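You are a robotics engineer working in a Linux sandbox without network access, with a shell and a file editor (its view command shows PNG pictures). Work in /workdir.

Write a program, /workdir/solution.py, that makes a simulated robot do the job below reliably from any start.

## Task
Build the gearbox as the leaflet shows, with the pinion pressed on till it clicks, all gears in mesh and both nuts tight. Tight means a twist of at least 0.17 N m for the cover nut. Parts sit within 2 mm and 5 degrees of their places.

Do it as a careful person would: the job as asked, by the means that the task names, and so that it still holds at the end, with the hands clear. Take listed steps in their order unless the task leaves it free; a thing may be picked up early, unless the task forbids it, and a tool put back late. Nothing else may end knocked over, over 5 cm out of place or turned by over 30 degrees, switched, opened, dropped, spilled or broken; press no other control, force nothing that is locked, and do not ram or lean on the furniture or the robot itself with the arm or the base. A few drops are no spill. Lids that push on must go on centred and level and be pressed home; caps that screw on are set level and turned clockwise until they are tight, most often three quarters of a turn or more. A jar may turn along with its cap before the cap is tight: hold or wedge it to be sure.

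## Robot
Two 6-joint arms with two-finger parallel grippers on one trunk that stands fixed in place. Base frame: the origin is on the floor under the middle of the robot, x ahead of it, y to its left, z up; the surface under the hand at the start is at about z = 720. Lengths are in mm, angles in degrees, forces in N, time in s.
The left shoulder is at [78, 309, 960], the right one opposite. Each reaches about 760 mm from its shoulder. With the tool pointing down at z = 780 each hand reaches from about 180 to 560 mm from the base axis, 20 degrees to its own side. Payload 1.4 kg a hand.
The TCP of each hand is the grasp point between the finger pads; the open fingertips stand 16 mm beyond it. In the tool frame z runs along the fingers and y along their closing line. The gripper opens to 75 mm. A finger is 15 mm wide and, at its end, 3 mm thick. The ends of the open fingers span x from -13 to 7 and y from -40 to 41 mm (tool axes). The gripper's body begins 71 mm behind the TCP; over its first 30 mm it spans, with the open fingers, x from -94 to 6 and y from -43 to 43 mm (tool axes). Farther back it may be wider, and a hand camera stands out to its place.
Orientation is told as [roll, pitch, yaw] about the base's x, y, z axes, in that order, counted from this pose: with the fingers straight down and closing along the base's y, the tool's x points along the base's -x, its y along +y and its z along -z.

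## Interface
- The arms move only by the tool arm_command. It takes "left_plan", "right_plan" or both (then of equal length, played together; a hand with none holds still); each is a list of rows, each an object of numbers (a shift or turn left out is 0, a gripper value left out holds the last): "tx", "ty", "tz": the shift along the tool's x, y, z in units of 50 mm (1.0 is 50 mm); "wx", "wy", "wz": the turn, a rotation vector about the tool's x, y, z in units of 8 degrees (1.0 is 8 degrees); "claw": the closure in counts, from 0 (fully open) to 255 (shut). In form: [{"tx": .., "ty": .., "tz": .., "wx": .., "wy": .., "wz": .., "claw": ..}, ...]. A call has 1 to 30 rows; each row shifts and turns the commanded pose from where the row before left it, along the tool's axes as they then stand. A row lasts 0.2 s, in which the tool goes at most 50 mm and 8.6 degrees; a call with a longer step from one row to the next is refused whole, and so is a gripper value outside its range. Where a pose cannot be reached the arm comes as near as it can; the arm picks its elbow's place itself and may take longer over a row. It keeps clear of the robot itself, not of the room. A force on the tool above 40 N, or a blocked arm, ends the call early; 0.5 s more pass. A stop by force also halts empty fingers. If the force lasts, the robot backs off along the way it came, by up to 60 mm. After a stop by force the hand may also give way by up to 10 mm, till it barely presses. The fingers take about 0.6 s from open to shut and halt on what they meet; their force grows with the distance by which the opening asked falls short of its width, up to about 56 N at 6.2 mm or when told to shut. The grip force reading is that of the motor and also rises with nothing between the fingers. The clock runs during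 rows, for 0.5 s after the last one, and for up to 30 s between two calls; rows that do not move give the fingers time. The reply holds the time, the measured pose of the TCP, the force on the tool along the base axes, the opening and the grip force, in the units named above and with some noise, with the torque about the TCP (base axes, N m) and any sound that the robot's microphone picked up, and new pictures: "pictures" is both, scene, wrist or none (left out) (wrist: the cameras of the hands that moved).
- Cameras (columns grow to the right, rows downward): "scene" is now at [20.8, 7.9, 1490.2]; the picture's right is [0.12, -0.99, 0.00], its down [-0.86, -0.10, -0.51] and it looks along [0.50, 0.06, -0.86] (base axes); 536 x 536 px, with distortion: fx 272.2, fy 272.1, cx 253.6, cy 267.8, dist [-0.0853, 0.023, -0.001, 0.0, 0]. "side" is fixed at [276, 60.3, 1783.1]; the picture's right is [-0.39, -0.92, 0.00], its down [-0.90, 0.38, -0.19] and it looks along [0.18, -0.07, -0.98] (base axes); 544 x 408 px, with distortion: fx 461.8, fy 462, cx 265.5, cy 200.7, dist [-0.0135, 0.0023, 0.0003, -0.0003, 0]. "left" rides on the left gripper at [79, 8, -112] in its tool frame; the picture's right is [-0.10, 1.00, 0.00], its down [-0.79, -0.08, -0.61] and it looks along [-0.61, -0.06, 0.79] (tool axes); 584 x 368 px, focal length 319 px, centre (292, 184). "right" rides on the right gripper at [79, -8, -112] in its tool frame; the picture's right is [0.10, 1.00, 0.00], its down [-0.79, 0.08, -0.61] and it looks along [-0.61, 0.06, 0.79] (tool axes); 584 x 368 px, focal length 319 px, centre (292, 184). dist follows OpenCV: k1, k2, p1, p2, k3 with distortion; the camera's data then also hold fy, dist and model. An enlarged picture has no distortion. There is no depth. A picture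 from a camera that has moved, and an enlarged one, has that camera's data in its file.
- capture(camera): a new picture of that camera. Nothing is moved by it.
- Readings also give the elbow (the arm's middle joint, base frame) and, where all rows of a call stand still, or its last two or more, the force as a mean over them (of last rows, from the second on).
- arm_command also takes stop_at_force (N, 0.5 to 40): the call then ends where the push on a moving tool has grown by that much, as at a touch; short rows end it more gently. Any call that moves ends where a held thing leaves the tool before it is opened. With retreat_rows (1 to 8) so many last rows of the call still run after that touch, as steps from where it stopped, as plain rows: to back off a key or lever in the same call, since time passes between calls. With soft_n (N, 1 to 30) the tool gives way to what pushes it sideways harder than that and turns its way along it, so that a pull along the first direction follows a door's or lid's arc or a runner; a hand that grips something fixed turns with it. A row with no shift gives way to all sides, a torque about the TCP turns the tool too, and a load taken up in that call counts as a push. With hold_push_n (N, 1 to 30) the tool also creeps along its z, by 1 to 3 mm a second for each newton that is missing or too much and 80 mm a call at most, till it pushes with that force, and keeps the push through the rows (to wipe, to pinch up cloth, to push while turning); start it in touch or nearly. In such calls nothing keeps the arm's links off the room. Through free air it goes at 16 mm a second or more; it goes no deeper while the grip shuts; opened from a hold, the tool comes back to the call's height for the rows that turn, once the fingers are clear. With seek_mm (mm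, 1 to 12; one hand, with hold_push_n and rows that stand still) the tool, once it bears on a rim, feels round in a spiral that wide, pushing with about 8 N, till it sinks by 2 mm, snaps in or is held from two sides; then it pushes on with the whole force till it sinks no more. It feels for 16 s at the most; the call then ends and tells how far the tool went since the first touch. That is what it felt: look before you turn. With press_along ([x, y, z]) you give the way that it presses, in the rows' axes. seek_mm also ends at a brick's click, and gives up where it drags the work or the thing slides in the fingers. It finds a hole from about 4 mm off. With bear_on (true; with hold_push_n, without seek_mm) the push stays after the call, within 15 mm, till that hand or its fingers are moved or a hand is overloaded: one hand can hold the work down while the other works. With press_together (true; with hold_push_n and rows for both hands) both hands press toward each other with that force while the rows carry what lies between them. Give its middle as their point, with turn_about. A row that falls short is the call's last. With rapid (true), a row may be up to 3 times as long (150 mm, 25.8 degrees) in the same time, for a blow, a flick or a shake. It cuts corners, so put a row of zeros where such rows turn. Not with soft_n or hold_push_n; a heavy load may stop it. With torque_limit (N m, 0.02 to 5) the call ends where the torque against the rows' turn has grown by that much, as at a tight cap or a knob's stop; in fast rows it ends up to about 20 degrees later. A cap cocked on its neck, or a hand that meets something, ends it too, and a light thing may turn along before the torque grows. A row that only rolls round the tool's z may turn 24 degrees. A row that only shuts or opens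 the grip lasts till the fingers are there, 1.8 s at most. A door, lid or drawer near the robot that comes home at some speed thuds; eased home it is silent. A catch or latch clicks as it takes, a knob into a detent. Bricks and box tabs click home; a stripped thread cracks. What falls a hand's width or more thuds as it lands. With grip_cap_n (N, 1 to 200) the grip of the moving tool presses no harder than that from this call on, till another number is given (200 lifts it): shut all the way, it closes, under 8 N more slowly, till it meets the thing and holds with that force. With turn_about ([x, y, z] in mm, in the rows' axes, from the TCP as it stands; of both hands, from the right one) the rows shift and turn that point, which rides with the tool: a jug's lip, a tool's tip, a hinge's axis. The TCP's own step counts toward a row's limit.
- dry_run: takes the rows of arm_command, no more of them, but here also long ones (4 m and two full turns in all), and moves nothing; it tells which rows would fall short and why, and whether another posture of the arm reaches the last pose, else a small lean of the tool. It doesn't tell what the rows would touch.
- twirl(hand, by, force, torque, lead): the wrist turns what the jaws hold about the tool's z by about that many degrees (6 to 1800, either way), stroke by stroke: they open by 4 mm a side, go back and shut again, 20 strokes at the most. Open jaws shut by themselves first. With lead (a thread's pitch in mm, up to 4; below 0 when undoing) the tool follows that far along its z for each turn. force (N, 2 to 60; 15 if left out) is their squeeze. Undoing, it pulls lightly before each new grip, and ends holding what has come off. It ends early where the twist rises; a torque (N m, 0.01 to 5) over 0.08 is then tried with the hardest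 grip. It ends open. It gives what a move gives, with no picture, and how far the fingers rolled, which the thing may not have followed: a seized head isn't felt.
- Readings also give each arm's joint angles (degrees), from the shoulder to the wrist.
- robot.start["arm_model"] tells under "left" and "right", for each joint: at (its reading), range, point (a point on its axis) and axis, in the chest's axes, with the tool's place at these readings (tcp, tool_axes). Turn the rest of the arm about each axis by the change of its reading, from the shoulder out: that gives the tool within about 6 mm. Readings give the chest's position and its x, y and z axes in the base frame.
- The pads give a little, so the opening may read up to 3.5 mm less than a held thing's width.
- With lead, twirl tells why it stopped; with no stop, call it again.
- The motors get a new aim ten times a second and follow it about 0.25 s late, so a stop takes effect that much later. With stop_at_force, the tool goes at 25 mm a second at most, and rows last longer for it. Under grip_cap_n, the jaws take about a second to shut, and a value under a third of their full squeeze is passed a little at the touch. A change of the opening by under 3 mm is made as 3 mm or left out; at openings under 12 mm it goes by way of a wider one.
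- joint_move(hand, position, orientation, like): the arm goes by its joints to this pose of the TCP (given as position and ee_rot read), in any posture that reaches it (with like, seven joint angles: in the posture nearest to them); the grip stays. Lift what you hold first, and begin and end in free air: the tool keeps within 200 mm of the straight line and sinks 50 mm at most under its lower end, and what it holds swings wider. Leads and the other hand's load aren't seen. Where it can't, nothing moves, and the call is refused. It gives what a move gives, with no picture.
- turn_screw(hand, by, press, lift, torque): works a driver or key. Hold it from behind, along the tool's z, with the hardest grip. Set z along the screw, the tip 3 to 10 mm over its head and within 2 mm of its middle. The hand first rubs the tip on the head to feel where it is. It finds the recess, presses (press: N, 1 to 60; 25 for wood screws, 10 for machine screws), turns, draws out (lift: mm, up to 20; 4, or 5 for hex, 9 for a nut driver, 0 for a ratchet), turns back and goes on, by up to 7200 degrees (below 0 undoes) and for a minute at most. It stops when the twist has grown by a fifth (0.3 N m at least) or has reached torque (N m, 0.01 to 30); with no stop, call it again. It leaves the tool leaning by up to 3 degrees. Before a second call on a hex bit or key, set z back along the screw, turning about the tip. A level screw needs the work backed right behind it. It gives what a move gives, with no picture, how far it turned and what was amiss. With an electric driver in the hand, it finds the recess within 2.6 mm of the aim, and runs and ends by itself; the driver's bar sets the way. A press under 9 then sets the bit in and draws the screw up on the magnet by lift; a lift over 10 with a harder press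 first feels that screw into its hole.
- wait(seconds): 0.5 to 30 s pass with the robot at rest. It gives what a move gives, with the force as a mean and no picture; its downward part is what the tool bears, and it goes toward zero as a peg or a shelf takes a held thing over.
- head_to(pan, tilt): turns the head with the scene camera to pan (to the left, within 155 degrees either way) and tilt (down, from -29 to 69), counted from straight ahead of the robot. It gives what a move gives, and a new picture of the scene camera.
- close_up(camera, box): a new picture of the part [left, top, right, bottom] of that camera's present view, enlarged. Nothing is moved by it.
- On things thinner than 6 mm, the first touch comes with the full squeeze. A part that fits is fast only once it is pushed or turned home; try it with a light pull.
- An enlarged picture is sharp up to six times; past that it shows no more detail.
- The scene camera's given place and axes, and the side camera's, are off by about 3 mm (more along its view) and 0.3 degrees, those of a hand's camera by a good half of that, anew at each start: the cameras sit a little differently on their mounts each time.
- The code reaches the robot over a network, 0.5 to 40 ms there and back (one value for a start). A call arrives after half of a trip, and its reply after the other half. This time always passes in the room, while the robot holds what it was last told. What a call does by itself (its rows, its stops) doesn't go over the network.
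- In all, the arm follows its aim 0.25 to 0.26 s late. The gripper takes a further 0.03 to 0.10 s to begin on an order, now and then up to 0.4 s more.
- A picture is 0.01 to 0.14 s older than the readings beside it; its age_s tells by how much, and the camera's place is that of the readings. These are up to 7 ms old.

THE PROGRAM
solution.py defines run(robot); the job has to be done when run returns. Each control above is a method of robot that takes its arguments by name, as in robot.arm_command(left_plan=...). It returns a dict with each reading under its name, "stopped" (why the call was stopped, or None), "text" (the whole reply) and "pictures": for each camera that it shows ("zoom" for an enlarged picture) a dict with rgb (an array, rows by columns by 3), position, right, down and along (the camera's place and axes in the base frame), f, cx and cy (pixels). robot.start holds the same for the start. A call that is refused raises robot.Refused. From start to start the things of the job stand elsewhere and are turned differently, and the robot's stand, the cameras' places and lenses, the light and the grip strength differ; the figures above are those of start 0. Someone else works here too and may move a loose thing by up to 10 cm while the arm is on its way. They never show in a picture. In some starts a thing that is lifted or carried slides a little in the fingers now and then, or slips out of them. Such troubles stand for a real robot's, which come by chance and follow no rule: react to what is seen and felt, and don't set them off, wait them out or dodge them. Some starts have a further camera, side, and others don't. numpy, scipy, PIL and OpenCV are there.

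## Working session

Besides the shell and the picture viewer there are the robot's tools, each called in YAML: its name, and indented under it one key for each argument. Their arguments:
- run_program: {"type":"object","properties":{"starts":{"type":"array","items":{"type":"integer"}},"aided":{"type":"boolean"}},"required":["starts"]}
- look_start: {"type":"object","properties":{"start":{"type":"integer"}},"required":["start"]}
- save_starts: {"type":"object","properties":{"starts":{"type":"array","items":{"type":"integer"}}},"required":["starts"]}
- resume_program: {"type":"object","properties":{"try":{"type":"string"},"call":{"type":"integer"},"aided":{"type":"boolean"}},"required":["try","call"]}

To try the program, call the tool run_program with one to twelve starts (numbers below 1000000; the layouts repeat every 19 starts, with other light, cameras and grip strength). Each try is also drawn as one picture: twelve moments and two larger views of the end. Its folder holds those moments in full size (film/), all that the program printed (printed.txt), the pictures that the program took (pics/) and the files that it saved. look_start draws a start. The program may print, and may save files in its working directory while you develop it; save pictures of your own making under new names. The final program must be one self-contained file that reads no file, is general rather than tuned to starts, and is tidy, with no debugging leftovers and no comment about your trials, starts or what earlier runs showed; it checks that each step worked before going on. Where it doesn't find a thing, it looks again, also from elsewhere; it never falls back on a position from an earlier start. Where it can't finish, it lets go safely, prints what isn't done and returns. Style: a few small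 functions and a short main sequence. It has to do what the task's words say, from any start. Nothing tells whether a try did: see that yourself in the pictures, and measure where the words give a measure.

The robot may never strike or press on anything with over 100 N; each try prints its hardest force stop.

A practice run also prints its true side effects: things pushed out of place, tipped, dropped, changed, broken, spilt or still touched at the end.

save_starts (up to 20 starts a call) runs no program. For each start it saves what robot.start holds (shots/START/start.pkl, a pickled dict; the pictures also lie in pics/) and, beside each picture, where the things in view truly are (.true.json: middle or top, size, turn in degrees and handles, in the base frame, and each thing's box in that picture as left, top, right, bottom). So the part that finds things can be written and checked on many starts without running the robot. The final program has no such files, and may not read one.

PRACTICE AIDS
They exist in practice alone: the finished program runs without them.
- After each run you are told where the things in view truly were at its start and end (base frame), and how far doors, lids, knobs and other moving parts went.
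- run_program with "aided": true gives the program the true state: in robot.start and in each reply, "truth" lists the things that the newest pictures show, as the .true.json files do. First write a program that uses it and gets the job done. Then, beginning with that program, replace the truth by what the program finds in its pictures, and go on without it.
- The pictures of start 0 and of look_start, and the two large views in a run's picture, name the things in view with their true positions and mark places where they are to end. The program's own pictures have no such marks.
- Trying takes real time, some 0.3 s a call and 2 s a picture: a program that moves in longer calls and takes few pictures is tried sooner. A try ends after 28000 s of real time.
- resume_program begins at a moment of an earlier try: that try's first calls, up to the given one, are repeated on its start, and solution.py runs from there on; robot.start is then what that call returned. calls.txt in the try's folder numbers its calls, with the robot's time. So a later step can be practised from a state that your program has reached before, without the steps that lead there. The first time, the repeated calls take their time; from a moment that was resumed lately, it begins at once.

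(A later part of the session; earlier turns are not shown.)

```bash
cd /workdir/dev; cat src/b_vision.py src/c_arm.py
```

```text
# ---------------------------------------------------------------- fitting models to pictures

Fit = namedtuple('Fit', 'pose quality spread')


def camera_pose(picture):
    axes = np.array([picture['right'], picture['down'], picture['along']]).T
    return frame(picture['position'], Rotation.from_matrix(axes).as_matrix())


def moved(pose, marks):
    return np.c_[apply(pose, marks[:, :3]), marks[:, 3:6] @ pose[:3, :3].T, marks[:, 6:]]


class Sight:
    """A picture with the pose of its camera and a mask of what the robot's own hand hides."""

    def __init__(self, picture, camera, hand=()):
        self.image, self.camera = picture['rgb'].astype(np.float32), camera
        self.focal, self.centre = picture['f'], np.array([picture['cx'], picture['cy']]) - .5
        self.free = np.zeros(self.image.shape[:2], np.uint8)
        self.free[3:-3, 3:-3] = 1
        for corners in hand:
            hull = cv2.convexHull(np.int32(self.pixels(corners)))
            cv2.fillConvexPoly(self.free, hull, 0)
            cv2.polylines(self.free, [hull], True, 0, 3)

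    def pixels(self, points):
        seen = apply(inv(self.camera), points)
        return seen[..., :2] / np.maximum(seen[..., 2:], 1) * self.focal + self.centre

    def sample(self, layer, points):
        column, row = np.moveaxis(np.clip(np.rint(self.pixels(points)), 0, np.array(self.free.shape[::-1]) - 1), -1, 0)
        return layer[row.astype(int), column.astype(int)]

    def marks(self, body, others, step=8):
        """The body's marks that can be seen from here, in the work frame."""
        eye = self.camera[:3, 3]
        own_eye = apply(inv(body.pose), eye)
        groups = [edges(solid, own_eye, step) for solid in body.solids] + [body.lines]
        owner = np.repeat(np.arange(len(groups)), [len(g) for g in groups])
        marks = np.vstack(groups)
        hidden = (body.covers(marks[:, :3], own_eye) & (owner[:, None] != np.arange(len(body.solids)))).any(1)
        marks = moved(body.pose, marks[~hidden])
        marks = marks[self.sample(self.free, marks[:, :3]) > 0]
        for other in others:
            if other is not body:
                back = inv(other.pose)
                marks = marks[~other.covers(apply(back, marks[:, :3]), apply(back, eye)).any(1)]
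        return marks

    def profiles(self, marks, pivot, reach):
        """Edge strength across each mark within reach pixels, and how a twist at the pivot shifts the mark."""
        at = self.pixels(marks[:, :3])
        half = self.pixels(marks[:, :3] + marks[:, 3:6]) - at
        normal = unit(half)[:, ::-1] * [-1, 1]
        across = at[:, None] + np.arange(-reach - 2, reach + 3)[:, None] * normal[:, None]
        colour = np.mean([cv2.remap(self.image, np.float32(across + w * half[:, None]), None, cv2.INTER_LINEAR,
                                    borderMode=cv2.BORDER_REPLICATE) for w in np.linspace(-1, 1, 5)], 0)
        v = gaussian_filter1d(np.einsum('nkc,nc->nk', colour, marks[:, 6:9]), .6, axis=1)
        light = gaussian_filter1d(colour.mean(2), 2, axis=1)[:, 2:-2] + 15
        step = (v[:, 1:-3] - v[:, 3:-1]) / light / .12
        ridge = (2 * v[:, 2:-2] - v[:, :-4] - v[:, 4:] - .5 * np.abs(v[:, :-4] - v[:, 4:])) / light / .04
        strength = np.choose(marks[:, 9:].astype(int), [step, 1.5 * np.abs(step), ridge])
        seen = apply(inv(self.camera), marks[:, :3])
        slope = np.c_[normal, -(normal * seen[:, :2]).sum(1) / seen[:, 2]] * self.focal / seen[:, 2:]
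        slope = slope @ (inv(self.camera) @ pivot)[:3, :3]
        return strength, np.c_[slope, np.radians(np.cross(apply(inv(pivot), marks[:, :3]), slope))]

    def rough_twist(self, marks, pivot, doubt):
        """Evolves a population of twists toward the one that lays most marks on edges."""
        spread = np.median(norm(self.profiles(marks, pivot, 1)[1] * doubt, axis=1))
        reach = int(np.clip(3.5 * spread, 6, 90))
        strength, slope = self.profiles(marks, pivot, reach)
        rng = np.random.default_rng(len(marks))
        crowd = rng.normal(size=(1500, 6)) * doubt
        for generation in range(10):
            soft = gaussian_filter1d(np.clip(strength - .3, 0, 1), max(.8, spread / 4 * .7 ** generation), axis=1)
            soft = np.sqrt(soft + .02 * soft.max())
            soft[:, [0, -1]] = soft.mean(1, keepdims=True)
            score = soft[np.arange(len(marks)), np.clip(np.rint(crowd @ slope.T).astype(int) + reach, 0, 2 * reach)].sum(1)
            best = crowd[np.argsort(.02 * ((crowd / doubt) ** 2).sum(1) - score / (score.std() + 1e-9))[:40]]
            a, b, c = best[rng.integers(40, size=(3, 500))]
            crowd = np.vstack([best, a + .5 * (b - c)])
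        return best[0]

    def fit(self, marks, pivot, doubt, rough=False):
        """The motion that lays the marks on the picture's edges; doubt is its expected size in the pivot's axes."""
        doubt = np.maximum(doubt, 1e-3)
        if len(marks) < 8:
            return Fit(np.eye(4), 0, doubt)
        total = self.rough_twist(marks, pivot, doubt) if rough else np.zeros(6)
        rows = np.arange(len(marks))
        for reach in (4, 3, 2, 2):
            strength, slope = self.profiles(moved(pivot @ twist(total) @ inv(pivot), marks), pivot, reach + 1)
            steps, inner = np.arange(-reach, reach + 1), strength[:, 1:-1]
            peaks = np.clip(inner, 0, 4) * (inner >= strength[:, :-2]) * (inner >= strength[:, 2:])
            i = np.argmax(peaks * np.exp(-.5 * (steps / reach) ** 2), 1)
            before, peak, after = (strength[rows, i + k] for k in range(3))
            offset = steps[i] + np.clip(.5 * (after - before) / np.maximum(2 * peak - before - after, 1e-6), -.5, .5)
            trust, change = np.clip(peaks[rows, i] - .25, 0, 1), np.zeros(6)
            for scale in (reach / 2, reach / 3, max(reach / 5, .5)):
                weighted = slope.T * 2 * trust / (1 + ((offset - slope @ change) / scale) ** 2) ** 2
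                information = weighted @ slope + np.diag(doubt ** -2)
                change = np.linalg.solve(information, weighted @ offset - total / doubt ** 2)
            total = total + change
        quality = np.mean(np.minimum(3 * trust, 1) * np.exp(-(offset - slope @ change) ** 2))
        return Fit(pivot @ twist(total) @ inv(pivot), quality, np.sqrt(np.diag(inv(information))))

    def contrast(self, solids, spots, reach, count):
        """How well the top rims of the solids stand out when they are put at each spot (x, y, z, yaw)."""
        marks = np.vstack([edges(s._replace(bottom=s.top), np.zeros(3), 4 * reach) for s in solids])
        marks = marks[np.random.default_rng(0).permutation(len(marks))[:count]]
        outward = reach * unit(marks[:, [4, 3, 5]] * [1, -1, 0])
        pairs = np.stack([marks[:, :3] - outward, marks[:, :3] + outward])
        scale = self.focal / norm(spots[:, :3].mean(0) - self.camera[:3, 3])
        soft = cv2.GaussianBlur(self.image, (0, 0), max(.5, reach * scale / 2))
        scores = []
        for some in np.array_split(spots, len(spots) // 5000 + 1):
            flat = (pairs[..., 0] + 1j * pairs[..., 1]) * np.exp(1j * np.radians(some[:, 3]))[:, None, None]
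            points = np.stack(np.broadcast_arrays(flat.real, flat.imag, pairs[..., 2]), -1) + some[:, None, None, :3]
            colour = self.sample(soft, points)
            step = ((colour[:, 0] - colour[:, 1]) * marks[:, 6:9]).sum(2) / (colour.mean((1, 3)) + 15)
            scores.append((np.tanh(step / .25) * self.sample(self.free, points[:, 0])).mean(1))
        return np.concatenate(scores)

    def find(self, body, spots, pitch, others, doubt, tries):
        """The best fit of the body near the most promising spots, which lie pitch apart."""
        plain = [rod(s.corner - 1.5, s.bottom, s.top, s.tint) if s.teeth else s for s in body.solids]
        score = self.contrast(plain, spots, max(pitch, 2), 40)
        best, model = Fit(None, 0, None), Body(body.name, body.solids, lines=body.lines)
        for _ in range(tries):
            spot = spots[np.argmax(score)]
            score[(norm(spots[:, :3] - spot[:3], axis=1) < 4 * pitch) & (np.abs(wrap(spots[:, 3] - spot[3])) < 20)] = -1
            if body.solids[0].teeth:
                near = lattice(spot[:3], 1.5, .75, np.arange(0, 180, 1.5))
                spot = near[np.argmax(self.contrast([s for s in body.solids if s.teeth], near, .7, 100))]
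            model.pose = upright(*spot)
            for rough in (pitch > 2, False):
                fit = self.fit(self.marks(model, others), model.pose, doubt, rough)
                model.pose = fit.pose @ model.pose
            if fit.quality > best.quality:
                best = fit._replace(pose=model.pose)
        return best


def lattice(centre, reach, pitch, yaws=(0,)):
    """Spots (x, y, z, yaw) round a centre."""
    x, y = (c + np.arange(-r, r + 1e-6, pitch) for c, r in zip(centre, np.broadcast_to(reach, 2)))
    return np.stack(np.meshgrid(x, y, centre[2], yaws), -1).reshape(-1, 4)


# ---------------------------------------------------------------- the arms

JOINTS = [0, 1, 3, 4, 5, 6]
FRICTION = np.array([.3, .7, .28, .35, .42, .3])        # how far a sliding joint trails its command
BACKLASH = np.array([.13, 0, 0, 0, .07, 0])             # how far a link trails its motor
JERK = .08                                              # how far off a small step of a joint ends
FINGERS_DOWN = frame([0, 0, 0], np.diag([-1., 1, -1]))
TIP = np.array([2, 0, 15.])                             # between the fingertips, in the tool frame

# A finger in the tool frame with y counted from its pad: the outline that the hand camera sees, and its bulk.
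FINGER_RIM = np.array([[7, 15.9, -35], [7, 6.9, -13.5], [7, 2.26, 12.5], [7, 0, 13.15], [-4, 0, 14.7], [-16.9, 0, .2], [-35, 1.35, -19]])
FINGER = np.array([[x, y, z] for z in np.arange(-58, 16, 4.6)
                   for y in (0, np.interp(z, [-58, -35, -13.5, 16], [27, 16, 7.5, 3]))
                   for x in np.arange(7, np.interp(z, [-58, -50, -36, 0, 16], [-96, -75, -52, -19, -6]), -4)])
PALM = np.array([[x, y, z] for x in np.linspace(-94, 10, 9) for y in np.linspace(-50, 50, 11) for z in (-56, -75)])
CAMERA = np.array([[x, y, z] for x in (30, 50, 70, 100) for y in (-22, -8, 8, 22) for z in (-103, -120, -135)])


def both_fingers(points, opening):
    return [(points + [0, opening / 2, 0]) * [1, side, 1] for side in (1, -1)]


def claw_for(opening):
    return int(np.clip(round(255 * (1 - opening / 75)), 0, 255))


def hand_at(point, heading, tilt):
    """Tool pose with the fingertips just over the point, closing level and leaning forward along the heading."""
    corner = 5 * np.sin(np.radians(tilt)) + 1
    return upright(*point, heading) @ twist([0, 0, corner, 0, -tilt, 0]) @ FINGERS_DOWN @ frame(-TIP)


class Arm:
    """One arm: its kinematics, what is known of its errors, and motion that allows for its friction."""

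    def __init__(self, robot, side):
        self.robot, self.side = robot, side
        model = robot.start['arm_model'][side]
        chest = frame(robot.start['chest position'], np.transpose(robot.start['chest axes']))
        self.home, self.limits = np.array(model['at'])[JOINTS], np.array(model['range'])[JOINTS]
        self.axes = unit(np.array(model['axis'])[JOINTS] @ chest[:3, :3].T)
        self.points = apply(chest, np.array(model['point'])[JOINTS])
        self.tool = chest @ frame(model['tcp'], Rotation.from_matrix(np.transpose(model['tool_axes'])).as_matrix())
        self.screws = np.zeros((6, 4, 4))
        self.screws[:, :3, :3] = np.cross(np.eye(3), self.axes[:, None])
        self.screws[:, :3, 3] = np.cross(self.points, self.axes)
        self.work = np.eye(4)               # the work frame in the base frame
        self.motors = self.home
        self.lag = np.zeros(6)              # command minus motor
        self.play = np.zeros(6)             # motor minus link
        self.error = np.zeros(6)            # true joint angle minus link, as last seen by the camera
        self.friction = FRICTION.copy()
        self.last_seen = None               # motor angles at the last look
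        self.load = self.hold = None        # the part in the fingers and its pose in the tool frame
        self.read(robot.start)
        self.mount = inv(self.forward(self.motors)[0]) @ camera_pose(robot.start['pictures'][side])

    def forward(self, joints):
        """Tool poses in the base frame, and their change per degree of each joint."""
        angle = np.radians(joints - self.home)[..., None, None]
        links = np.eye(4) + np.sin(angle) * self.screws + (1 - np.cos(angle)) * (self.screws @ self.screws)
        for i in range(1, 6):
            links[..., i, :, :] = links[..., i - 1, :, :] @ links[..., i, :, :]
        pose = links[..., 5, :, :] @ self.tool
        axes = (links[..., :3, :3] @ self.axes[..., None])[..., 0]
        points = (links[..., :3, :3] @ self.points[..., None])[..., 0] + links[..., :3, 3]
        return pose, np.concatenate([np.radians(np.cross(axes, pose[..., None, :3, 3] - points)), axes], -1).swapaxes(-1, -2)

    def inverse(self, poses, joints):
        """Joint angles for tool poses in the base frame, sought from the given ones, and how far they miss."""
        joints = np.broadcast_to(joints, poses.shape[:-2] + (6,)).astype(float)
        weight = np.array([1, 1, 1, 4, 4, 4.])
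        for _ in range(30):
            now, slope = self.forward(joints)
            miss = untwist(poses @ inv(now))
            miss[..., :3] = poses[..., :3, 3] - now[..., :3, 3]
            miss, slope = miss * weight, slope * weight[:, None]
            if np.abs(miss).max() < .005:
                break
            back = slope.swapaxes(-1, -2)
            step = np.linalg.solve(back @ slope + .01 * np.eye(6), back @ miss[..., None])[..., 0]
            joints = joints + step * 20 / np.maximum(np.abs(step).max(-1, keepdims=True), 20)
            joints[..., 2] = np.maximum(joints[..., 2], 12)
        return joints, norm(miss, axis=-1)

    def read(self, reply):
        axes = Rotation.from_euler('xyz', reply[self.side + '_ee_rot'], degrees=True).as_matrix()
        pose = frame(reply[self.side + '_position'], axes) @ FINGERS_DOWN
        motors = self.inverse(pose, np.array(reply[self.side + '_joint angles'])[JOINTS])[0]
        self.play = np.clip(self.play + motors - self.motors, -BACKLASH, BACKLASH)
        self.motors, self.opening, self.reply = motors, reply[self.side + '_grip_width'], reply

    @property
    def joints(self):
        return self.motors - self.play + self.error

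    @property
    def pose(self):
        return inv(self.work) @ self.forward(self.joints)[0]

    def seen_at(self, pose):
        self.error = self.error + self.inverse(self.work @ pose, self.joints)[0] - self.joints
        self.last_seen = self.motors

    def send(self, rows, **options):
        reply = self.robot.arm_command(**{self.side + '_plan': rows}, **options)
        self.read(reply)
        return reply

    def follow(self, path, free=True, claw=None, **options):
        """Takes the links along a path of joint angles; each command leads by the friction and backlash."""
        motors, lag, play, at = self.motors, self.lag, self.play, self.joints
        commands, way = [motors + lag], np.zeros(6)
        for joints in path:
            go = np.abs(joints - at) > .02
            way = np.where(go, np.sign(joints - at), way)
            lead = np.where(go & free & (lag * way > self.friction), lag, way * self.friction)
            lag, play, at = np.where(go, lead, lag), np.where(go, way * BACKLASH, play), np.where(go, joints, at)
            commands.append(at - self.error + play + lag)
        poses = self.forward(np.array(commands))[0]
        steps = untwist(inv(poses[:-1]) @ poses[1:]) / [50, 50, 50, 8, 8, 8]
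        rows = [dict(zip(('tx', 'ty', 'tz', 'wx', 'wy', 'wz'), map(float, step))) for step in steps] + [{'tx': 0}]
        if claw is not None:
            rows[0]['claw'] = claw
        for first in range(0, len(rows), 30):
            reply = self.send(rows[first:first + 30], **options)
            if reply['stopped']:
                self.lag = np.zeros(6)
                return reply
        slid = free & (way * (self.motors - motors) > .05) | free & (np.abs(path[-1] - path[0]) > 2)
        self.lag = np.where(slid, way * self.friction, commands[-1] - self.motors)
        return reply

    def line(self, goal, speed):
        """Joint path for a straight move of the fingertips at speed mm a row, gentle at both ends."""
        start, end = self.joints, self.inverse(self.work @ goal, self.posture(goal))[0]
        a, b = apply(self.work @ self.pose, TIP), apply(self.work @ goal, TIP)
        turn = norm(untwist(inv(self.pose) @ goal)[3:])
        rows = max(norm(b - a) / speed, turn / 6, np.abs(end - start).max() / 8)
        count = int(rows + 3) if rows > 1.5 else int(rows + 1)
        pace = np.minimum(np.minimum(np.arange(count), np.arange(count)[::-1]) + 1, 3)
        share = (np.cumsum(pace) / pace.sum())[:, None]
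        guess = start + share * (end - start)
        poses = self.forward(guess)[0]
        poses[:, :3, 3] = a + share * (b - a) - poses[:, :3, :3] @ TIP
        return self.inverse(poses, guess)[0]

    def posture(self, poses):
        """Rough joint angles for tool poses in the work frame."""
        poses = self.work @ poses
        out = poses[..., :2, 3] - self.points[0, :2]
        bearing = np.degrees(np.arctan2(out[..., 1], out[..., 0]))
        heading = np.degrees(np.arctan2(-poses[..., 0, 1], poses[..., 1, 1]))
        way = np.sign(self.axes[0, 2])
        return np.stack(np.broadcast_arrays(way * bearing, 45, 60, 60, 90, way * wrap(bearing - heading)), -1)

    def move(self, goal, speed=35, **options):
        return self.follow(self.line(goal, speed), **options)

    def miss(self, goal, point):
        """What a point that rides on the tool lacks to its place at the goal, and the turn that is lacking."""
        pose = self.pose
        return np.r_[apply(goal, point) - apply(pose, point), untwist(goal @ inv(pose))[3:]]

    def trim(self, goal, point, weight):
        """A small correction by those joints whose jerks harm the least."""
        pose, slope = self.forward(self.joints)
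        slope[:3] += np.radians(np.cross(slope[3:].T, pose[:3, :3] @ point)).T
        slope = np.kron(np.eye(2), self.work[:3, :3].T) @ slope * weight[:, None]
        miss, options = self.miss(goal, point) * weight, []
        for used in np.array(list(np.ndindex((2,) * 6))):
            step = np.linalg.lstsq(slope * used, miss, rcond=1e-4)[0]
            options.append((norm(miss - slope @ step) ** 2 + norm(slope * used * JERK) ** 2 + .02 * step @ step, step))
        return self.follow([self.joints + min(options, key=lambda option: option[0])[1]])

    def set_opening(self, width):
        return self.send([{'claw': claw_for(width)}])
```

```bash
cd /workdir/dev; cat src/d_bench.py src/e_steps.py devtail.py x2.py
```

```text
# ---------------------------------------------------------------- the bench

MAT_HEIGHT = 740
PARKS = {'left': ([230, 450, 960], 20), 'right': ([230, -450, 960], -20)}
CARRY = 112             # nothing that moves across the bench hangs lower than this
STANDING = np.array([2, 2, 0, 0, 0, 3.])


Plan = namedtuple('Plan', 'arm take put tilt')


class Part(Body):
    """A loose part: its seat (y, z) on the housing, how far over the seat it meets its pin or hole,
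    the height and width at which it is gripped, and how high its foot stands on the board."""

    def __init__(self, name, solids, seat, entry, grip, width, stand=0):
        super().__init__(name, solids)
        self.seat, self.entry, self.grip, self.width, self.stand = upright(0, *seat), entry, grip, width, stand
        self.placed = False


def parts_list():
    """The parts in the leaflet's order."""
    gears = zip(('white gear', 'yellow gear', 'red gear'), (28, 30, 32), (LIGHT, YELLOW, RED), BUSHES, BUSH_TOPS)
    return [Part('pinion', PINION, (SPINDLE, 35.5), 9.5, 2.5, 21),
            *[Part('axle', AXLE, (y, 24), top - 24, 42, 6, 3) for y, top in zip(BUSHES[:3], BUSH_TOPS)],
            *[Part(name, compound(teeth, tint), (y, top), 82 - top, 8, 21) for name, teeth, tint, y, top in gears],
            Part('blue gear', OUTPUT, (BUSHES[3], BUSH_TOPS[3] - 16), 16, 24, 18, 2),
            *[Part('pillar', PILLAR, (y, DECK), STUD_TOP - DECK, 26, 14) for y in STUDS],
            Part('cover', COVER, (0, 75), 19.6, -1, 34, 7),
            *[Part('nut', NUT, (y, 80), 8, 3, 23.4) for y in STUDS]]


class Bench:
    """The board, the housing, the parts and the arms, as last seen."""

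    def __init__(self, robot):
        self.robot, self.parts = robot, parts_list()
        self.arms = [Arm(robot, side) for side in PARKS]
        self.board = Body('board', [MAT] + FIXTURES, np.eye(4), GRID)
        self.housing = Body('housing', HOUSING, np.eye(4))
        self.work = None

    @property
    def bodies(self):
        for arm in self.arms:
            if arm.load:
                arm.load.pose = arm.pose @ arm.hold
        return [self.board, self.housing] + [part for part in self.parts if part.pose is not None]

    def park(self, arm):
        place, heading = PARKS[arm.side]
        goal = inv(arm.work) @ hand_at(place, heading, 0)
        if norm(untwist(inv(goal) @ arm.pose)) > 30:
            arm.move(goal, 42)

    def head_sight(self, box):
        picture = self.robot.close_up(camera='scene', box=[float(v) for v in box])['pictures']['zoom']
        return Sight(picture, inv(self.work) @ camera_pose(picture))

    def align(self, sight, pivot, doubt):
        """Corrects the pose of a sight's camera by the board and the housing."""
        for rough in (True, False):
            marks = np.vstack([sight.marks(body, self.bodies) for body in (self.board, self.housing)])
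            fit = sight.fit(marks, pivot, doubt, rough)
            sight.camera = inv(fit.pose) @ sight.camera
        return fit

    def find_board(self):
        """Sets the work frame from the whole view of the head camera."""
        self.work = np.eye(4)
        rows, columns = self.robot.start['pictures']['scene']['rgb'].shape[:2]
        sight = self.head_sight([0, 0, columns, rows])
        spots = lattice([480, 0, MAT_HEIGHT], [260, 300], 10, np.arange(-180, 180, 6))
        fit = sight.find(Body('board', [MAT, HOUSING[0]]), spots, 10, [], np.array([8, 8, 5, .3, .3, 3]), 4)
        self.work = fit.pose
        return fit

    def head_sights(self):
        """Two enlarged views from the head that cover the mat."""
        whole = Sight(self.robot.start['pictures']['scene'], inv(self.work) @ camera_pose(self.robot.start['pictures']['scene']))
        sights = []
        for side in (-1, 1):
            corners = whole.pixels([[x, side * y, z] for x in (-205, 125) for y in (-30, 315) for z in (0, 50)])
            sights.append(self.head_sight([*corners.min(0), *corners.max(0)]))
            self.align(sights[-1], np.eye(4), np.array([5, 5, 5, .5, .5, 1.5]))
        return sights

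    def spots_for(self, part, sight):
        """Free places on the board where the part could stand, and their pitch."""
        if part.name == 'axle':
            spots, pitch = np.c_[RACK_HOLES, np.zeros(3)], 1
        else:
            pitch = 2 if part.round else 6
            spots = lattice([MAT.x, 0, part.stand], [MAT.half_x, MAT.half_y], pitch, [0] if part.round else np.arange(0, 360, 4))
        spots = spots[sight.sample(sight.free, spots[:, :3] + [0, 0, part.height]) > 0]
        for body in self.bodies[1:]:
            spots = spots[body.distance(spots[:, :3]).min(1) > part.sizes[0, 2] - 2]
        return spots, pitch

    def survey(self, sights):
        """Finds the loose parts, large ones first."""
        loose = [part for part in self.parts if not part.placed]
        for part in loose:
            part.pose = None
        for part in sorted(loose, key=lambda p: -p.radius):
            doubt = STANDING * [1, 1, 0, 0, 0, 1] * (1 if part.round else 2)
            fits = []
            for sight in sights:
                spots, pitch = self.spots_for(part, sight)
                if len(spots):
                    fits.append(sight.find(part, spots, pitch, self.bodies, doubt, 4))
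            best = max(fits, key=lambda fit: fit.quality)
            part.pose = best.pose
        for name in ('axle', 'pillar', 'nut'):
            alike = [part for part in loose if part.name == name]
            for part, pose in zip(alike, sorted((part.pose for part in alike), key=lambda pose: -pose[1, 3])):
                part.pose = pose

    def start(self):
        for arm in self.arms:
            self.park(arm)
        self.find_board()
        sights = self.head_sights()
        self.survey(sights)
        for arm in self.arms:
            arm.work = self.work
            self.calibrate(arm)

    def calibrate(self, arm):
        """Finds from the open fingers how the camera sits on the hand."""
        sight = Sight(self.robot.start['pictures'][arm.side], arm.mount)
        left, right = both_fingers(FINGER_RIM, 75)
        marks = strokes(np.r_[left[:-1], right[1:]], np.r_[left[1:], right[:-1]], -LIGHT, STEP, 2)
        fit = sight.fit(marks, np.eye(4), np.array([2, 2, 2, .15, .15, .15]), True)
        arm.mount = inv(fit.pose) @ arm.mount
        return fit

    def hand_sight(self, arm, picture):
        hand = [apply(arm.pose, points) for points in both_fingers(FINGER, arm.opening + 1) + [PALM * [1, 1.5, 1]]]
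        return Sight(picture, arm.pose @ arm.mount, hand)

    def look(self, arm):
        """Takes a picture with the hand camera and learns from it where the hand truly is."""
        picture = self.robot.capture(camera=arm.side)['pictures'][arm.side]
        gone = 100 if arm.last_seen is None else min(norm(arm.motors - arm.last_seen), 60)
        doubt = np.repeat([1.2 + .08 * gone, .3 + .025 * gone], 3)
        for widen in (1, 2):
            sight = self.hand_sight(arm, picture)
            fit = self.align(sight, frame(apply(arm.pose, TIP)), widen * doubt)
            if fit.quality > .3:
                arm.seen_at(sight.camera @ inv(arm.mount))
                return self.hand_sight(arm, picture)
        raise Setback('the hand camera cannot make out the board')

    def refind(self, sight, part, reach):
        """Looks for a standing part within reach of where it was."""
        spots = lattice(part.pose[:3, 3], reach, 1, [yaw_of(part.pose)])
        fit = sight.find(part, spots, 1, [body for body in self.bodies if body is not part], STANDING, 2)
        if fit.quality > .4:
            part.pose = fit.pose
        return fit

    def check_hold(self, sight, arm):
        """Measures how the part sits in the fingers now."""
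        part, pose = arm.load, arm.pose
        pivot = upright(*apply(pose, TIP), yaw_of(pose @ FINGERS_DOWN))
        fit = sight.fit(sight.marks(part, self.bodies), pivot, np.array([.5, .3, 1, .3, 1.5, 1]), True)
        if fit.quality > .3:
            arm.hold = inv(pose) @ fit.pose @ part.pose
        return fit

    def gaps(self, poses, opening, but):
        """The least gap between the hand at each pose and each solid on the bench."""
        points = np.vstack(both_fingers(FINGER, opening) + [PALM, CAMERA])
        points = points @ poses[:, :3, :3].swapaxes(1, 2) + poses[:, None, :3, 3]
        gaps = []
        for body in self.bodies:
            if body is not but:
                near = (points[..., 2] < body.pose[2, 3] + body.height + 20) & (norm(points[..., :2] - body.pose[:2, 3], axis=-1) < body.radius + 30)
                gap = np.full(near.shape + (len(body.solids),), 20, np.float32)
                gap[near] = body.distance(points[near])
                gaps.append(gap.min(1))
        return np.hstack(gaps)

    def effort(self, arm, poses, opening, part):
        """How awkward it is for the arm to stand at each pose and to rise from it."""
        cost = np.zeros(len(poses))
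        for rise in (0, CARRY + part.grip + 15 - poses[0, 2, 3]):
            joints, miss = arm.inverse(arm.work @ raised(poses, rise), arm.posture(poses))
            room = np.minimum(joints - arm.limits[:, 0], arm.limits[:, 1] - joints).min(1)
            cost += (np.maximum(60 - joints[:, 2], 0) / 30) ** 2 + (joints[:, 5] / 110) ** 2
            cost[(miss > .5) | (room < 7) | (joints[:, 2] < 20)] = np.inf
        able = np.isfinite(cost)
        if able.any():
            gaps = self.gaps(poses[able], opening, part)
            cost[able] += (np.maximum(6 - gaps, 0) ** 2).sum(1) / 5 + np.where(gaps.min(1) < .3, 100, 0)
        return cost

    def plan(self, part):
        """The arm and the grip with which the part is best taken and set down."""
        options = []
        for arm in self.arms:
            for tilt in (10, 18, 25, 30, 35, 40):
                if part.round:
                    grips = np.array([hand_at([0, 0, part.grip], heading, tilt) for heading in range(-120, 121, 5)])
                else:
                    grips = np.array([hand_at([0, y, part.grip], heading, tilt) for heading in (-90, 90) for y in range(-50, 51, 10)])
                origin = frame(part.pose[:3, 3]) if part.round else part.pose
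                take = self.effort(arm, origin @ grips, part.width + 14, part)
                put = self.effort(arm, self.housing.pose @ part.seat @ grips, part.width + 7, part)
                if not part.round:
                    take = put = (take + put + (grips[:, 1, 3] / 40) ** 2) / 2
                i, j = np.argmin(take), np.argmin(put)
                options.append((take[i] + put[j] + ((tilt - 10) / 20) ** 2, Plan(arm, inv(part.pose) @ origin @ grips[i], grips[j], tilt)))
        cost, plan = min(options, key=lambda option: option[0])
        if cost > 100:
            raise Setback(f'no hand can bring the {part.name} to its place')
        return plan, cost


# ---------------------------------------------------------------- taking and setting down

def hang_of(arm):
    """How far the fingertips or the load hang below the tool's origin."""
    lowest = min(apply(arm.pose, TIP)[2], (arm.pose @ arm.hold)[2, 3] if arm.load else np.inf)
    return arm.pose[2, 3] - lowest


def travel(bench, arm, goal, opening=None):
    """Rises, crosses the bench and stops high over the goal."""
    for other in bench.arms:
        if other is not arm:
            bench.park(other)
    level = CARRY + hang_of(arm)
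    if arm.pose[2, 3] < level - 10:
        arm.move(raised(arm.pose, level - arm.pose[2, 3]), 25)
    arm.move(raised(goal, max(level - goal[2, 3], 25)), claw=None if opening is None else claw_for(opening))


def settle(arm, goal, point=TIP, within=1., **options):
    """Moves to the goal and corrects by the joints' readings."""
    arm.move(goal(), 20, **options)
    for _ in range(3):
        if norm(arm.miss(goal(), point)[:3]) < within:
            break
        arm.trim(goal(), point, np.array([1, 1, 1, .7, .7, .7]))


def pick(bench, part, plan):
    arm, opening = plan.arm, part.width + 14
    turn = yaw_of(part.pose)

    def grip(height=0):
        yaw = turn if part.round else yaw_of(part.pose)
        return upright(*part.pose[:3, 3] + [0, 0, height], yaw) @ plan.take

    travel(bench, arm, grip(), opening)
    bench.look(arm)
    clear = min(part.height, 45) - part.grip + 4
    for height, reach in ((clear + 18, 8), (clear, 3)):
        arm.move(grip(height), 25)
        if bench.refind(bench.look(arm), part, reach).quality < .4:
            raise Setback(f'the {part.name} is not where it was')
    settle(arm, grip)
    bench.look(arm)
    if norm(arm.miss(grip(), TIP)[:3]) > 1.3:
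        settle(arm, grip)
    arm.set_opening(0)
    bench.refind(bench.look(arm), part, 3)
    arm.load, arm.hold = part, inv(arm.pose) @ part.pose
    if abs(arm.opening - part.width + 1.5) > 3.5:
        raise Setback(f'the fingers missed the {part.name}')
    arm.move(raised(arm.pose, 25), 8)


def seat_goal(bench, arm, yaw, height):
    """The tool pose that holds the load upright over its seat."""
    return bench.housing.pose @ arm.load.seat @ upright(z=height, yaw=yaw) @ inv(arm.hold)


def offer(bench, arm, plan):
    """Brings the load to just over its pin or hole; returns the yaw at which it is offered."""
    part = arm.load
    yaw = yaw_of(plan.put @ arm.hold) if part.round else 0
    travel(bench, arm, seat_goal(bench, arm, yaw, part.entry))
    bench.check_hold(bench.look(arm), arm)
    for height in (8, 2):
        arm.move(seat_goal(bench, arm, yaw, part.entry + height), 20)
        bench.check_hold(bench.look(arm), arm)
    for _ in range(6):
        goal = seat_goal(bench, arm, yaw, part.entry + 1.5)
        miss = arm.miss(goal, arm.hold[:3, 3])
        if norm(miss[:2]) < .4 and abs(miss[2]) < 1.2:
            break
        arm.trim(goal, arm.hold[:3, 3], np.array([1, 1, .4, .5, .5, .5]))
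        bench.look(arm)
    return yaw




# ================================================================ development hooks
import pickle, time, os
np.set_printoptions(precision=2, suppress=True, linewidth=200)
LOGF = None
def log(*a):
    global LOGF
    LOGF = LOGF or open('dev.log', 'w')
    print(*a, file=LOGF, flush=True)
class Proxy:
    def __init__(s, robot, n=0):
        s._r = robot; s.start = robot.start; s.Refused = robot.Refused; s.n = n; s.calls = []; s.time = 0; s.truth = {}
    def __getattr__(s, name):
        f = getattr(s._r, name)
        def call(**k):
            r = f(**k); s.n += 1; s.time = r.get('time', s.time)
            s.calls.append((s.n, name, k, {a: b for a, b in r.items() if a != 'pictures'}))
            if r.get('truth'): s.truth = r['truth']
            return r
        return call
def overlay(sight, markss, k=1.5, cols=((0,255,0),(255,0,255),(0,255,255),(255,255,0))):
    im = cv2.resize(np.uint8(sight.image), None, fx=k, fy=k, interpolation=cv2.INTER_CUBIC)
    for i, m in enumerate(markss):
        for u in sight.pixels(m[:, :3]):
            cv2.circle(im, tuple(np.int32(((u+.5)*k-.5)*8)), 4, cols[min(i, 3)], -1, cv2.LINE_AA, 3)
    return im
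def hook(cls, name):
    f = getattr(cls, name)
    def deco(g):
        setattr(cls, name, lambda self, *a, **k: g(f, self, *a, **k))
    return deco
def stamp(r): return '[%d %.0f]' % (r.n, r.time)
def state(b):
    return dict(work=b.work, housing=b.housing.pose, parts=[{k: v for k, v in p.__dict__.items() if k in ('pose', 'placed', 'stand')} for p in b.parts],
                arms=[dict({k: v for k, v in a.__dict__.items() if k not in ('robot', 'load', 'reply')}, load=b.parts.index(a.load) if a.load else None) for a in b.arms])
def save(b, tag):
    os.makedirs('st', exist_ok=True); pickle.dump(state(b), open('st/%s_%d.pkl' % (tag, b.robot.n), 'wb')); log(stamp(b.robot), 'STATE', tag)
def restore(robot, f):
    s = pickle.load(open(f, 'rb')); b = Bench.__new__(Bench); r = Proxy(robot, int(f[:-4].split('_')[-1]))
    r.start = pickle.load(open(os.path.dirname(f) + '/start.pkl', 'rb')); Bench.__init__(b, r)
    os.makedirs('st', exist_ok=True); pickle.dump(r.start, open('st/start.pkl', 'wb'))
    b.work = s['work']; b.housing.pose = s['housing']
    for p, d in zip(b.parts, s['parts']): p.__dict__.update(d)
    for a, d in zip(b.arms, s['arms']): a.__dict__.update(d); a.load = None if d['load'] is None else b.parts[d['load']]
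    return b
def begin(robot):
    os.makedirs('st', exist_ok=True); pickle.dump(dict(robot.start), open('st/start.pkl', 'wb'))
    return Bench(Proxy(robot))
def finish(b):
    pickle.dump(b.robot.calls, open('calls.pkl', 'wb')); pickle.dump(MOVES, open('moves.pkl', 'wb'))
def snap(b, sight, part=None, tag=''):
    os.makedirs('ov', exist_ok=True)
    ms = [np.vstack([sight.marks(x, b.bodies) for x in (b.board, b.housing)])] + ([sight.marks(part, b.bodies)] if part else [])
    cv2.imwrite('ov/%03d%s.jpg' % (b.robot.n, tag), overlay(sight, ms)[..., ::-1])
MOVES = []
@hook(Bench, 'align')
def _(f, b, sight, pivot, doubt):
    r = f(b, sight, pivot, doubt); b.lastfit = r; return r
@hook(Bench, 'look')
def _(f, b, arm):
    before = arm.pose; st = state(b); s = f(b, arm); d = untwist(arm.pose @ inv(before)); d[:3] = apply(arm.pose, TIP) - apply(before, TIP)
    log(stamp(b.robot), 'look', arm.side[0], 'q%.2f' % b.lastfit.quality, 'sd%.2f' % norm(b.lastfit.spread[:3]), 'corr', d, 'tip', apply(arm.pose, TIP), *(['load', untwist(arm.pose @ arm.hold)] if arm.load else []))
    os.makedirs('lk', exist_ok=True); pickle.dump((st, arm.side, np.uint8(s.image), s.focal, s.centre, state(b)), open('lk/%03d.pkl' % b.robot.n, 'wb'))
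    snap(b, s, arm.load); return s
@hook(Bench, 'refind')
def _(f, b, sight, part, reach):
    r = f(b, sight, part, reach); log('    refind', part.name, 'q%.2f' % r.quality, r.pose is not None and untwist(r.pose)[[0, 1, 2, 5]]); snap(b, sight, part); return r
@hook(Bench, 'check_hold')
def _(f, b, sight, arm):
    before = arm.pose @ arm.hold; r = f(b, sight, arm); d = untwist(arm.pose @ arm.hold @ inv(before)); d[:3] = (arm.pose @ arm.hold - before)[:3, 3]
    log('    hold q%.2f' % r.quality, 'change', d, 'sd', r.spread); snap(b, sight, arm.load); return r
@hook(Bench, 'calibrate')
def _(f, b, arm):
    r = f(b, arm); log('mount', arm.side, r.quality, untwist(r.pose)); return r
@hook(Arm, 'follow')
def _(f, a, path, free=True, **k):
    m0, l0, j0, p0 = a.motors, a.lag, a.joints, a.play; r = f(a, path, free, **k)
    MOVES.append((a.robot.n, a.side, free, m0, l0, p0, np.array(path) - j0, a.motors, a.lag, a.joints - j0))
    log(stamp(a.robot), 'move n%d' % len(path), 'want', path[-1] - j0, 'err', a.joints - path[-1], 'mm', a.forward(a.joints)[0][:3, 3] - a.forward(path[-1])[0][:3, 3], *([] if free else ['lag', a.lag]), said(r))
    return r
@hook(Arm, 'set_opening')
def _(f, a, w):
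    r = f(a, w); log(stamp(a.robot), 'open', w, '->', a.opening, r[a.side + '_grip_force'], said(r)); return r
def said(r):
    keys = ('time:', 'left_', 'right_', 'chest', 'head pan')
    return ' '.join(l for l in r['text'].split('\n') if not l.startswith(keys))[:300]
def force(a):
    r = a.reply; return 'F%s T%s' % (r.get(a.side + '_mean force', r[a.side + '_force']), r[a.side + '_torque'])
def run(robot):
    b = begin(robot)
    try:
        b.start(); save(b, 'start')
        p = b.parts[0]; plan, c = b.plan(p); a = plan.arm; log(a.side, plan.tilt)
        pick(b, p, plan); yaw = offer(b, a, plan); save(b, 'offered')
        log(a.reply['text'])
        a.move(seat_goal(b, a, yaw, p.entry - 3), free=False); log(force(a)); b.check_hold(b.look(a), a)
        for k in range(9):
            a.send([dict(zip(('tx', 'ty', 'tz'), map(float, a.pose[2, :3] * -3 / 50))), {'tx': 0}, {'tx': 0}])
            log(k, untwist(a.pose @ a.hold), a.motors, force(a), said(a.reply))
            if k % 3 == 2: b.check_hold(b.look(a), a)
            if a.reply['stopped']: break
        for k in range(4): a.send([dict(zip(('tx', 'ty', 'tz'), map(float, a.pose[2, :3] * 7 / 50)))]); log(k, untwist(a.pose @ a.hold), a.motors, force(a), said(a.reply))
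        a.set_opening(30); a.load = None; a.lag *= 0
        a.move(raised(a.pose, 30)); b.look(a)
    finally:
        finish(b)
```

```bash
cd /workdir; ls; ls start0 start0/pics runs runs/008_start12 runs/008_start12/ov; cat runs/008_start12/dev.log | cut -c1-260 | tail -60
```

```text
__pycache__
dev
pics
runs
shots
solution.py
start0
runs:
001_start0
003_start0
004_start12
005_start0
005_start12
005_start9
006_start12
007_start1
007_start11
007_start15
007_start3
007_start4
007_start7
008_start12
008_start3
009_start12

runs/008_start12:
calls.pkl
calls.txt
dev.log
film
film.png
lk
moves.pkl
ov
pics
printed.txt
solution.py
st

runs/008_start12/ov:
007.jpg
009.jpg
011.jpg
016.jpg
019.jpg
023.jpg
025.jpg
027.jpg
029.jpg
031.jpg
033.jpg
035.jpg
039.jpg
043.jpg
047.jpg
054.jpg

start0:
pics

start0/pics:
000_left.json
000_left.png
000_right.json
000_right.png
000_scene.json
000_scene.png
000_side.json
000_side.png
[24 44] move n5 want [  0.65   4.69   6.16 -10.15  -0.04   0.29] err [-0.32 -0.58  0.38 -0.24 -0.24 -0.19] mm [1.17 1.26 2.45] left joints allow a turn about the tool's z of: [90.0, -150.0]
[25 44] look l q0.83 sd0.13 corr [ 0.48  0.19  2.13  0.04 -0.01 -0.04] tip [ 1.73 73.15 61.37] load [  1.72  73.31  57.59  -0.51   0.21 109.78]
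    hold q0.69 change [-0.08 -0.14  0.51 -0.83 -0.5   0.08] sd [0.44 0.1  0.45 0.29 0.96 0.57]
[26 46] move n1 want [ 0.51  2.17 -0.96  0.1   0.59  0.28] err [ 0.31 -0.13  0.61  0.14  0.37  0.12] mm [-3.98  1.39 -1.36] left joints allow a turn about the tool's z of: [90.0, -150.0]
[27 46] look l q0.83 sd0.12 corr [ 0.23  0.01  0.49 -0.09 -0.   -0.04] tip [-3.67 73.5  49.36] load [ -3.82  73.62  46.09   0.65  -0.34 109.55]
    hold q0.68 change [ 0.03 -0.06  0.23 -0.59 -0.35  0.21] sd [0.43 0.1  0.48 0.29 0.93 0.57]
[28 47] move n1 want [ 0.    0.    0.   -0.86  0.3   0.  ] err [ 0.06  0.48 -0.7   0.45 -0.17  0.02] mm [ 0.34 -1.4  -0.61] left joints allow a turn about the tool's z of: [90.0, -150.0]
[29 47] look l q0.83 sd0.12 corr [-0.14  0.09 -0.33  0.11 -0.02 -0.02] tip [ 0.15 70.65 48.4 ] load [  0.06  70.71  45.36  -0.76  -0.25 109.71]
[30 48] move n1 want [ 0.   -0.15  0.    0.28  0.3   0.  ] err [ 0.    0.15 -0.18  0.17  0.06 -0.03] mm [ 0.09  0.13 -0.31] left joints allow a turn about the tool's z of: [90.0, -150.0]
[31 48] look l q0.83 sd0.12 corr [-0.41 -0.36 -0.58 -0.14  0.1  -0.02] tip [-0.31 71.71 48.61] load [ -0.4   71.78  45.57  -0.46  -0.48 109.71]
[32 49] move n1 want [ 0.    0.    0.    0.    0.   -0.38] err [ 0.   -0.08  0.06 -0.    0.02  0.03] mm [-0.11  0.12  0.3 ] left joints allow a turn about the tool's z of: [90.0, -150.0]
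[33 49] look l q0.82 sd0.13 corr [ 0.16  0.01 -0.21  0.05 -0.01  0.11] tip [ 0.01 71.99 48.71] load [ -0.08  72.06  45.67  -0.48  -0.61 109.47]
[33 49] STATE offered
time: 48.8
left_position: [395.5, 51.4, 808.2]
left_ee_rot: [1.9, -12.1, -64.6]
left_force: [-0.1, -1.0, -0.4]
left_torque: [-0.02, 0.03, -0.03]
left_grip_width: 19.0
left_grip_force: 51.9
left_joint angles: [37.7, 38.2, 0.0, 92.8, 37.4, 86.3, -26.3]
left_elbow: [205.0, 187.9, 1167.9]
right_position: [229.1, -454.0, 974.6]
right_ee_rot: [-0.5, 0.5, -20.2]
right_force: [0.5, 0.6, -0.6]
right_torque: [0.0, 0.0, -0.01]
right_grip_width: 75.0
right_grip_force: 0.1
right_joint angles: [-38.4, -0.2, 0.0, 106.0, 74.4, 90.6, -18.2]
right_elbow: [75.1, -312.0, 1224.2]
left joints allow a turn about the tool's z of: [90.0, -150.0]
chest position: [0.0, -0.1, 959.9]
chest axes: [[1.0, 0.0, 0.0], [0.0, 1.0, 0.0], [0.0, 0.0, 1.0]]
head pan, tilt: [0.2, 64.8]
[34 50] move n1 want [-0.24  0.76 -0.42  0.05 -0.52  0.08] err [-0.06  0.01 -0.49  0.62 -0.17 -0.03] mm [ 0.31 -0.27  1.89] lag [-0.24  0.69  0.21 -0.27 -0.25  0.33] left joints allow a turn about the tool's z of: [90.0, -150.0]
F[-3.1, 3.0, 0.4] T[-0.02, -0.04, 0.01]
[35 50] look l q0.83 sd0.12 corr [ 0.05 -0.62  1.25  0.   -0.09 -0.15] tip [ 0.41 71.02 48.18] load [  0.28  71.09  45.14   0.07   0.13 109.59]
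    hold q0.73 change [-0.01  0.01  0.19 -0.74 -0.44 -0.26] sd [0.43 0.1  0.47 0.29 0.86 0.53]
0 [ -0.    71.74  40.1   -0.22   0.53 109.39] [ 37.17  39.76  91.65  37.96  85.48 -26.23] F[-1.68, 0.9, 0.43] T[0.01, 0.01, 0.01] left joints allow a turn about the tool's z of: [90.0, -150.0]
1 [  0.24  72.21  37.47  -0.06   0.52 109.38] [ 37.11  40.14  91.65  37.73  85.42 -26.31] F[-2.48, 0.72, 0.35] T[-0.01, -0.02, 0.0] left joints allow a turn about the tool's z of: [90.0, -150.0]
2 [  0.28  72.18  37.16  -0.06   0.52 109.39] [ 37.12  40.18  91.65  37.68  85.42 -26.3 ] F[-2.68, 1.51, 1.99] T[0.01, -0.08, 0.01] left joints allow a turn about the tool's z of: [90.0, -150.0]
[39 54] look l q0.85 sd0.11 corr [-0.23 -0.01  0.07  0.04 -0.03  0.05] tip [ 0.22 72.08 40.08] load [  0.05  72.17  37.23  -0.07   0.46 109.44]
    hold q0.84 change [-0.02  0.04  0.14 -0.55 -0.34 -0.32] sd [0.42 0.09 0.47 0.29 0.81 0.51]
3 [  0.01  72.22  36.97  -0.77   0.76 109.13] [ 37.14  40.22  91.69  37.61  85.43 -26.28] F[-1.51, 0.9, 3.43] T[0.03, 0.0, -0.04] left joints allow a turn about the tool's z of: [90.0, -150.0]
4 [  0.04  72.22  36.76  -0.77   0.75 109.12] [ 37.12  40.24  91.7   37.57  85.42 -26.3 ] F[-3.27, 1.61, 3.88] T[0.02, -0.02, -0.02] left joints allow a turn about the tool's z of: [90.0, -150.0]
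5 [  0.1   72.18  36.45  -0.77   0.75 109.11] [ 37.11  40.29  91.69  37.53  85.42 -26.31] F[-2.81, 1.4, 5.65] T[-0.02, -0.04, 0.02] left joints allow a turn about the tool's z of: [90.0, -150.0]
[43 57] look l q0.84 sd0.11 corr [-0.06 -0.    0.77  0.   -0.    0.02] tip [ 0.23 72.04 39.92] load [  0.05  72.17  37.22  -0.76   0.75 109.13]
    hold q0.87 change [-0.02  0.04  0.13 -0.49 -0.31 -0.28] sd [0.42 0.09 0.47 0.29 0.79 0.49]
6 [ -0.06  72.16  37.15  -1.39   1.03 108.98] [ 37.15  40.31  91.72  37.48  85.45 -26.17] F[-3.18, 2.08, 6.86] T[-0.01, -0.01, -0.05] left joints allow a turn about the tool's z of: [90.0, -150.0]
7 [ -0.03  72.16  36.84  -1.39   1.02 108.96] [ 37.13  40.34  91.73  37.43  85.44 -26.19] F[-3.1, 1.97, 8.17] T[0.07, 0.0, 0.0] left joints allow a turn about the tool's z of: [90.0, -150.0]
8 [ -0.03  72.12  36.32  -1.4    1.03 109.01] [ 37.18  40.4   91.76  37.34  85.45 -26.14] F[-3.63, 1.71, 9.8] T[0.01, 0.03, -0.02] left joints allow a turn about the tool's z of: [90.0, -150.0]
[47 61] look l q0.85 sd0.11 corr [ 0.1   0.    0.84 -0.02 -0.03 -0.09] tip [ 0.26 71.95 39.73] load [  0.06  72.12  37.16  -1.43   1.03 108.92]
    hold q0.85 change [ 0.01  0.04  0.11 -0.26 -0.18 -0.19] sd [0.42 0.09 0.47 0.29 0.79 0.48]
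0 [  0.3   72.    38.18  -1.78   1.16 108.71] [ 37.16  40.36  91.6   37.55  85.45 -26.16] F[-2.7, 1.7, 7.2] T[0.01, -0.03, -0.03] left joints allow a turn about the tool's z of: [90.0, -150.0]
1 [  0.23  72.04  38.59  -1.78   1.16 108.72] [ 37.17  40.3   91.59  37.61  85.45 -26.15] F[-1.5, 1.4, 5.7] T[0.01, -0.03, -0.01] left joints allow a turn about the tool's z of: [90.0, -150.0]
2 [  0.1   72.16  39.42  -1.78   1.16 108.69] [ 37.14  40.18  91.6   37.73  85.45 -26.18] F[-1.2, 0.1, 3.8] T[-0.02, -0.04, -0.02] left joints allow a turn about the tool's z of: [90.0, -150.0]
3 [  0.47  72.12  40.13  -1.78   1.15 108.66] [ 37.09  40.18  91.43  37.9   85.44 -26.23] F[0.2, -0.4, 0.9] T[0.0, -0.07, 0.0] left joints allow a turn about the tool's z of: [90.0, -150.0]
[52 65] open 30 -> 30.0 0.1 left joints allow a turn about the tool's z of: [90.0, -150.0]
[53 66] move n1 want [-0.02 -2.76 -2.62  5.38 -0.   -0.02] err [-0.34  0.04  0.28 -0.21  0.   -0.29] mm [ 0.92  2.66 -1.44] left joints allow a turn about the tool's z of: [90.0, -150.0]
[54 66] look l q0.84 sd0.13 corr [-0.2  -0.23 -3.56 -0.02  0.02  0.13] tip [ 2.48 73.48 67.5 ]
```

View /workdir/start0/pics/000_scene.png

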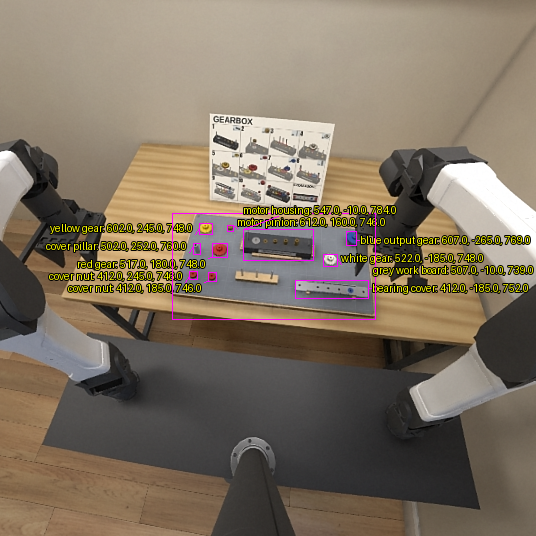

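```bash
cd /workdir; ls pics runs/001_start0/pics runs/003_start0/pics | head -60
```

```text
pics:

runs/001_start0/pics:
000_left.json
000_left.png
000_right.json
000_right.png
000_scene.json
000_scene.png
000_side.json
000_side.png
001_zoom.json
001_zoom.png
002_zoom.json
002_zoom.png
003_zoom.json
003_zoom.png
004_zoom.json
004_zoom.png
005_zoom.json
005_zoom.png
006_zoom.json
006_zoom.png
007_zoom.json
007_zoom.png
008_zoom.json
008_zoom.png
009_zoom.json
009_zoom.png

runs/003_start0/pics:
000_left.json
000_left.png
000_right.json
000_right.png
000_scene.json
000_scene.png
000_side.json
000_side.png
007_right.json
007_right.png
062_zoom.json
062_zoom.png
065_right.json
065_right.png
066_scene.json
066_scene.png
068_right.json
068_right.png
069_zoom.json
069_zoom.png
```

View /workdir/runs/008_start12/ov/033.jpg

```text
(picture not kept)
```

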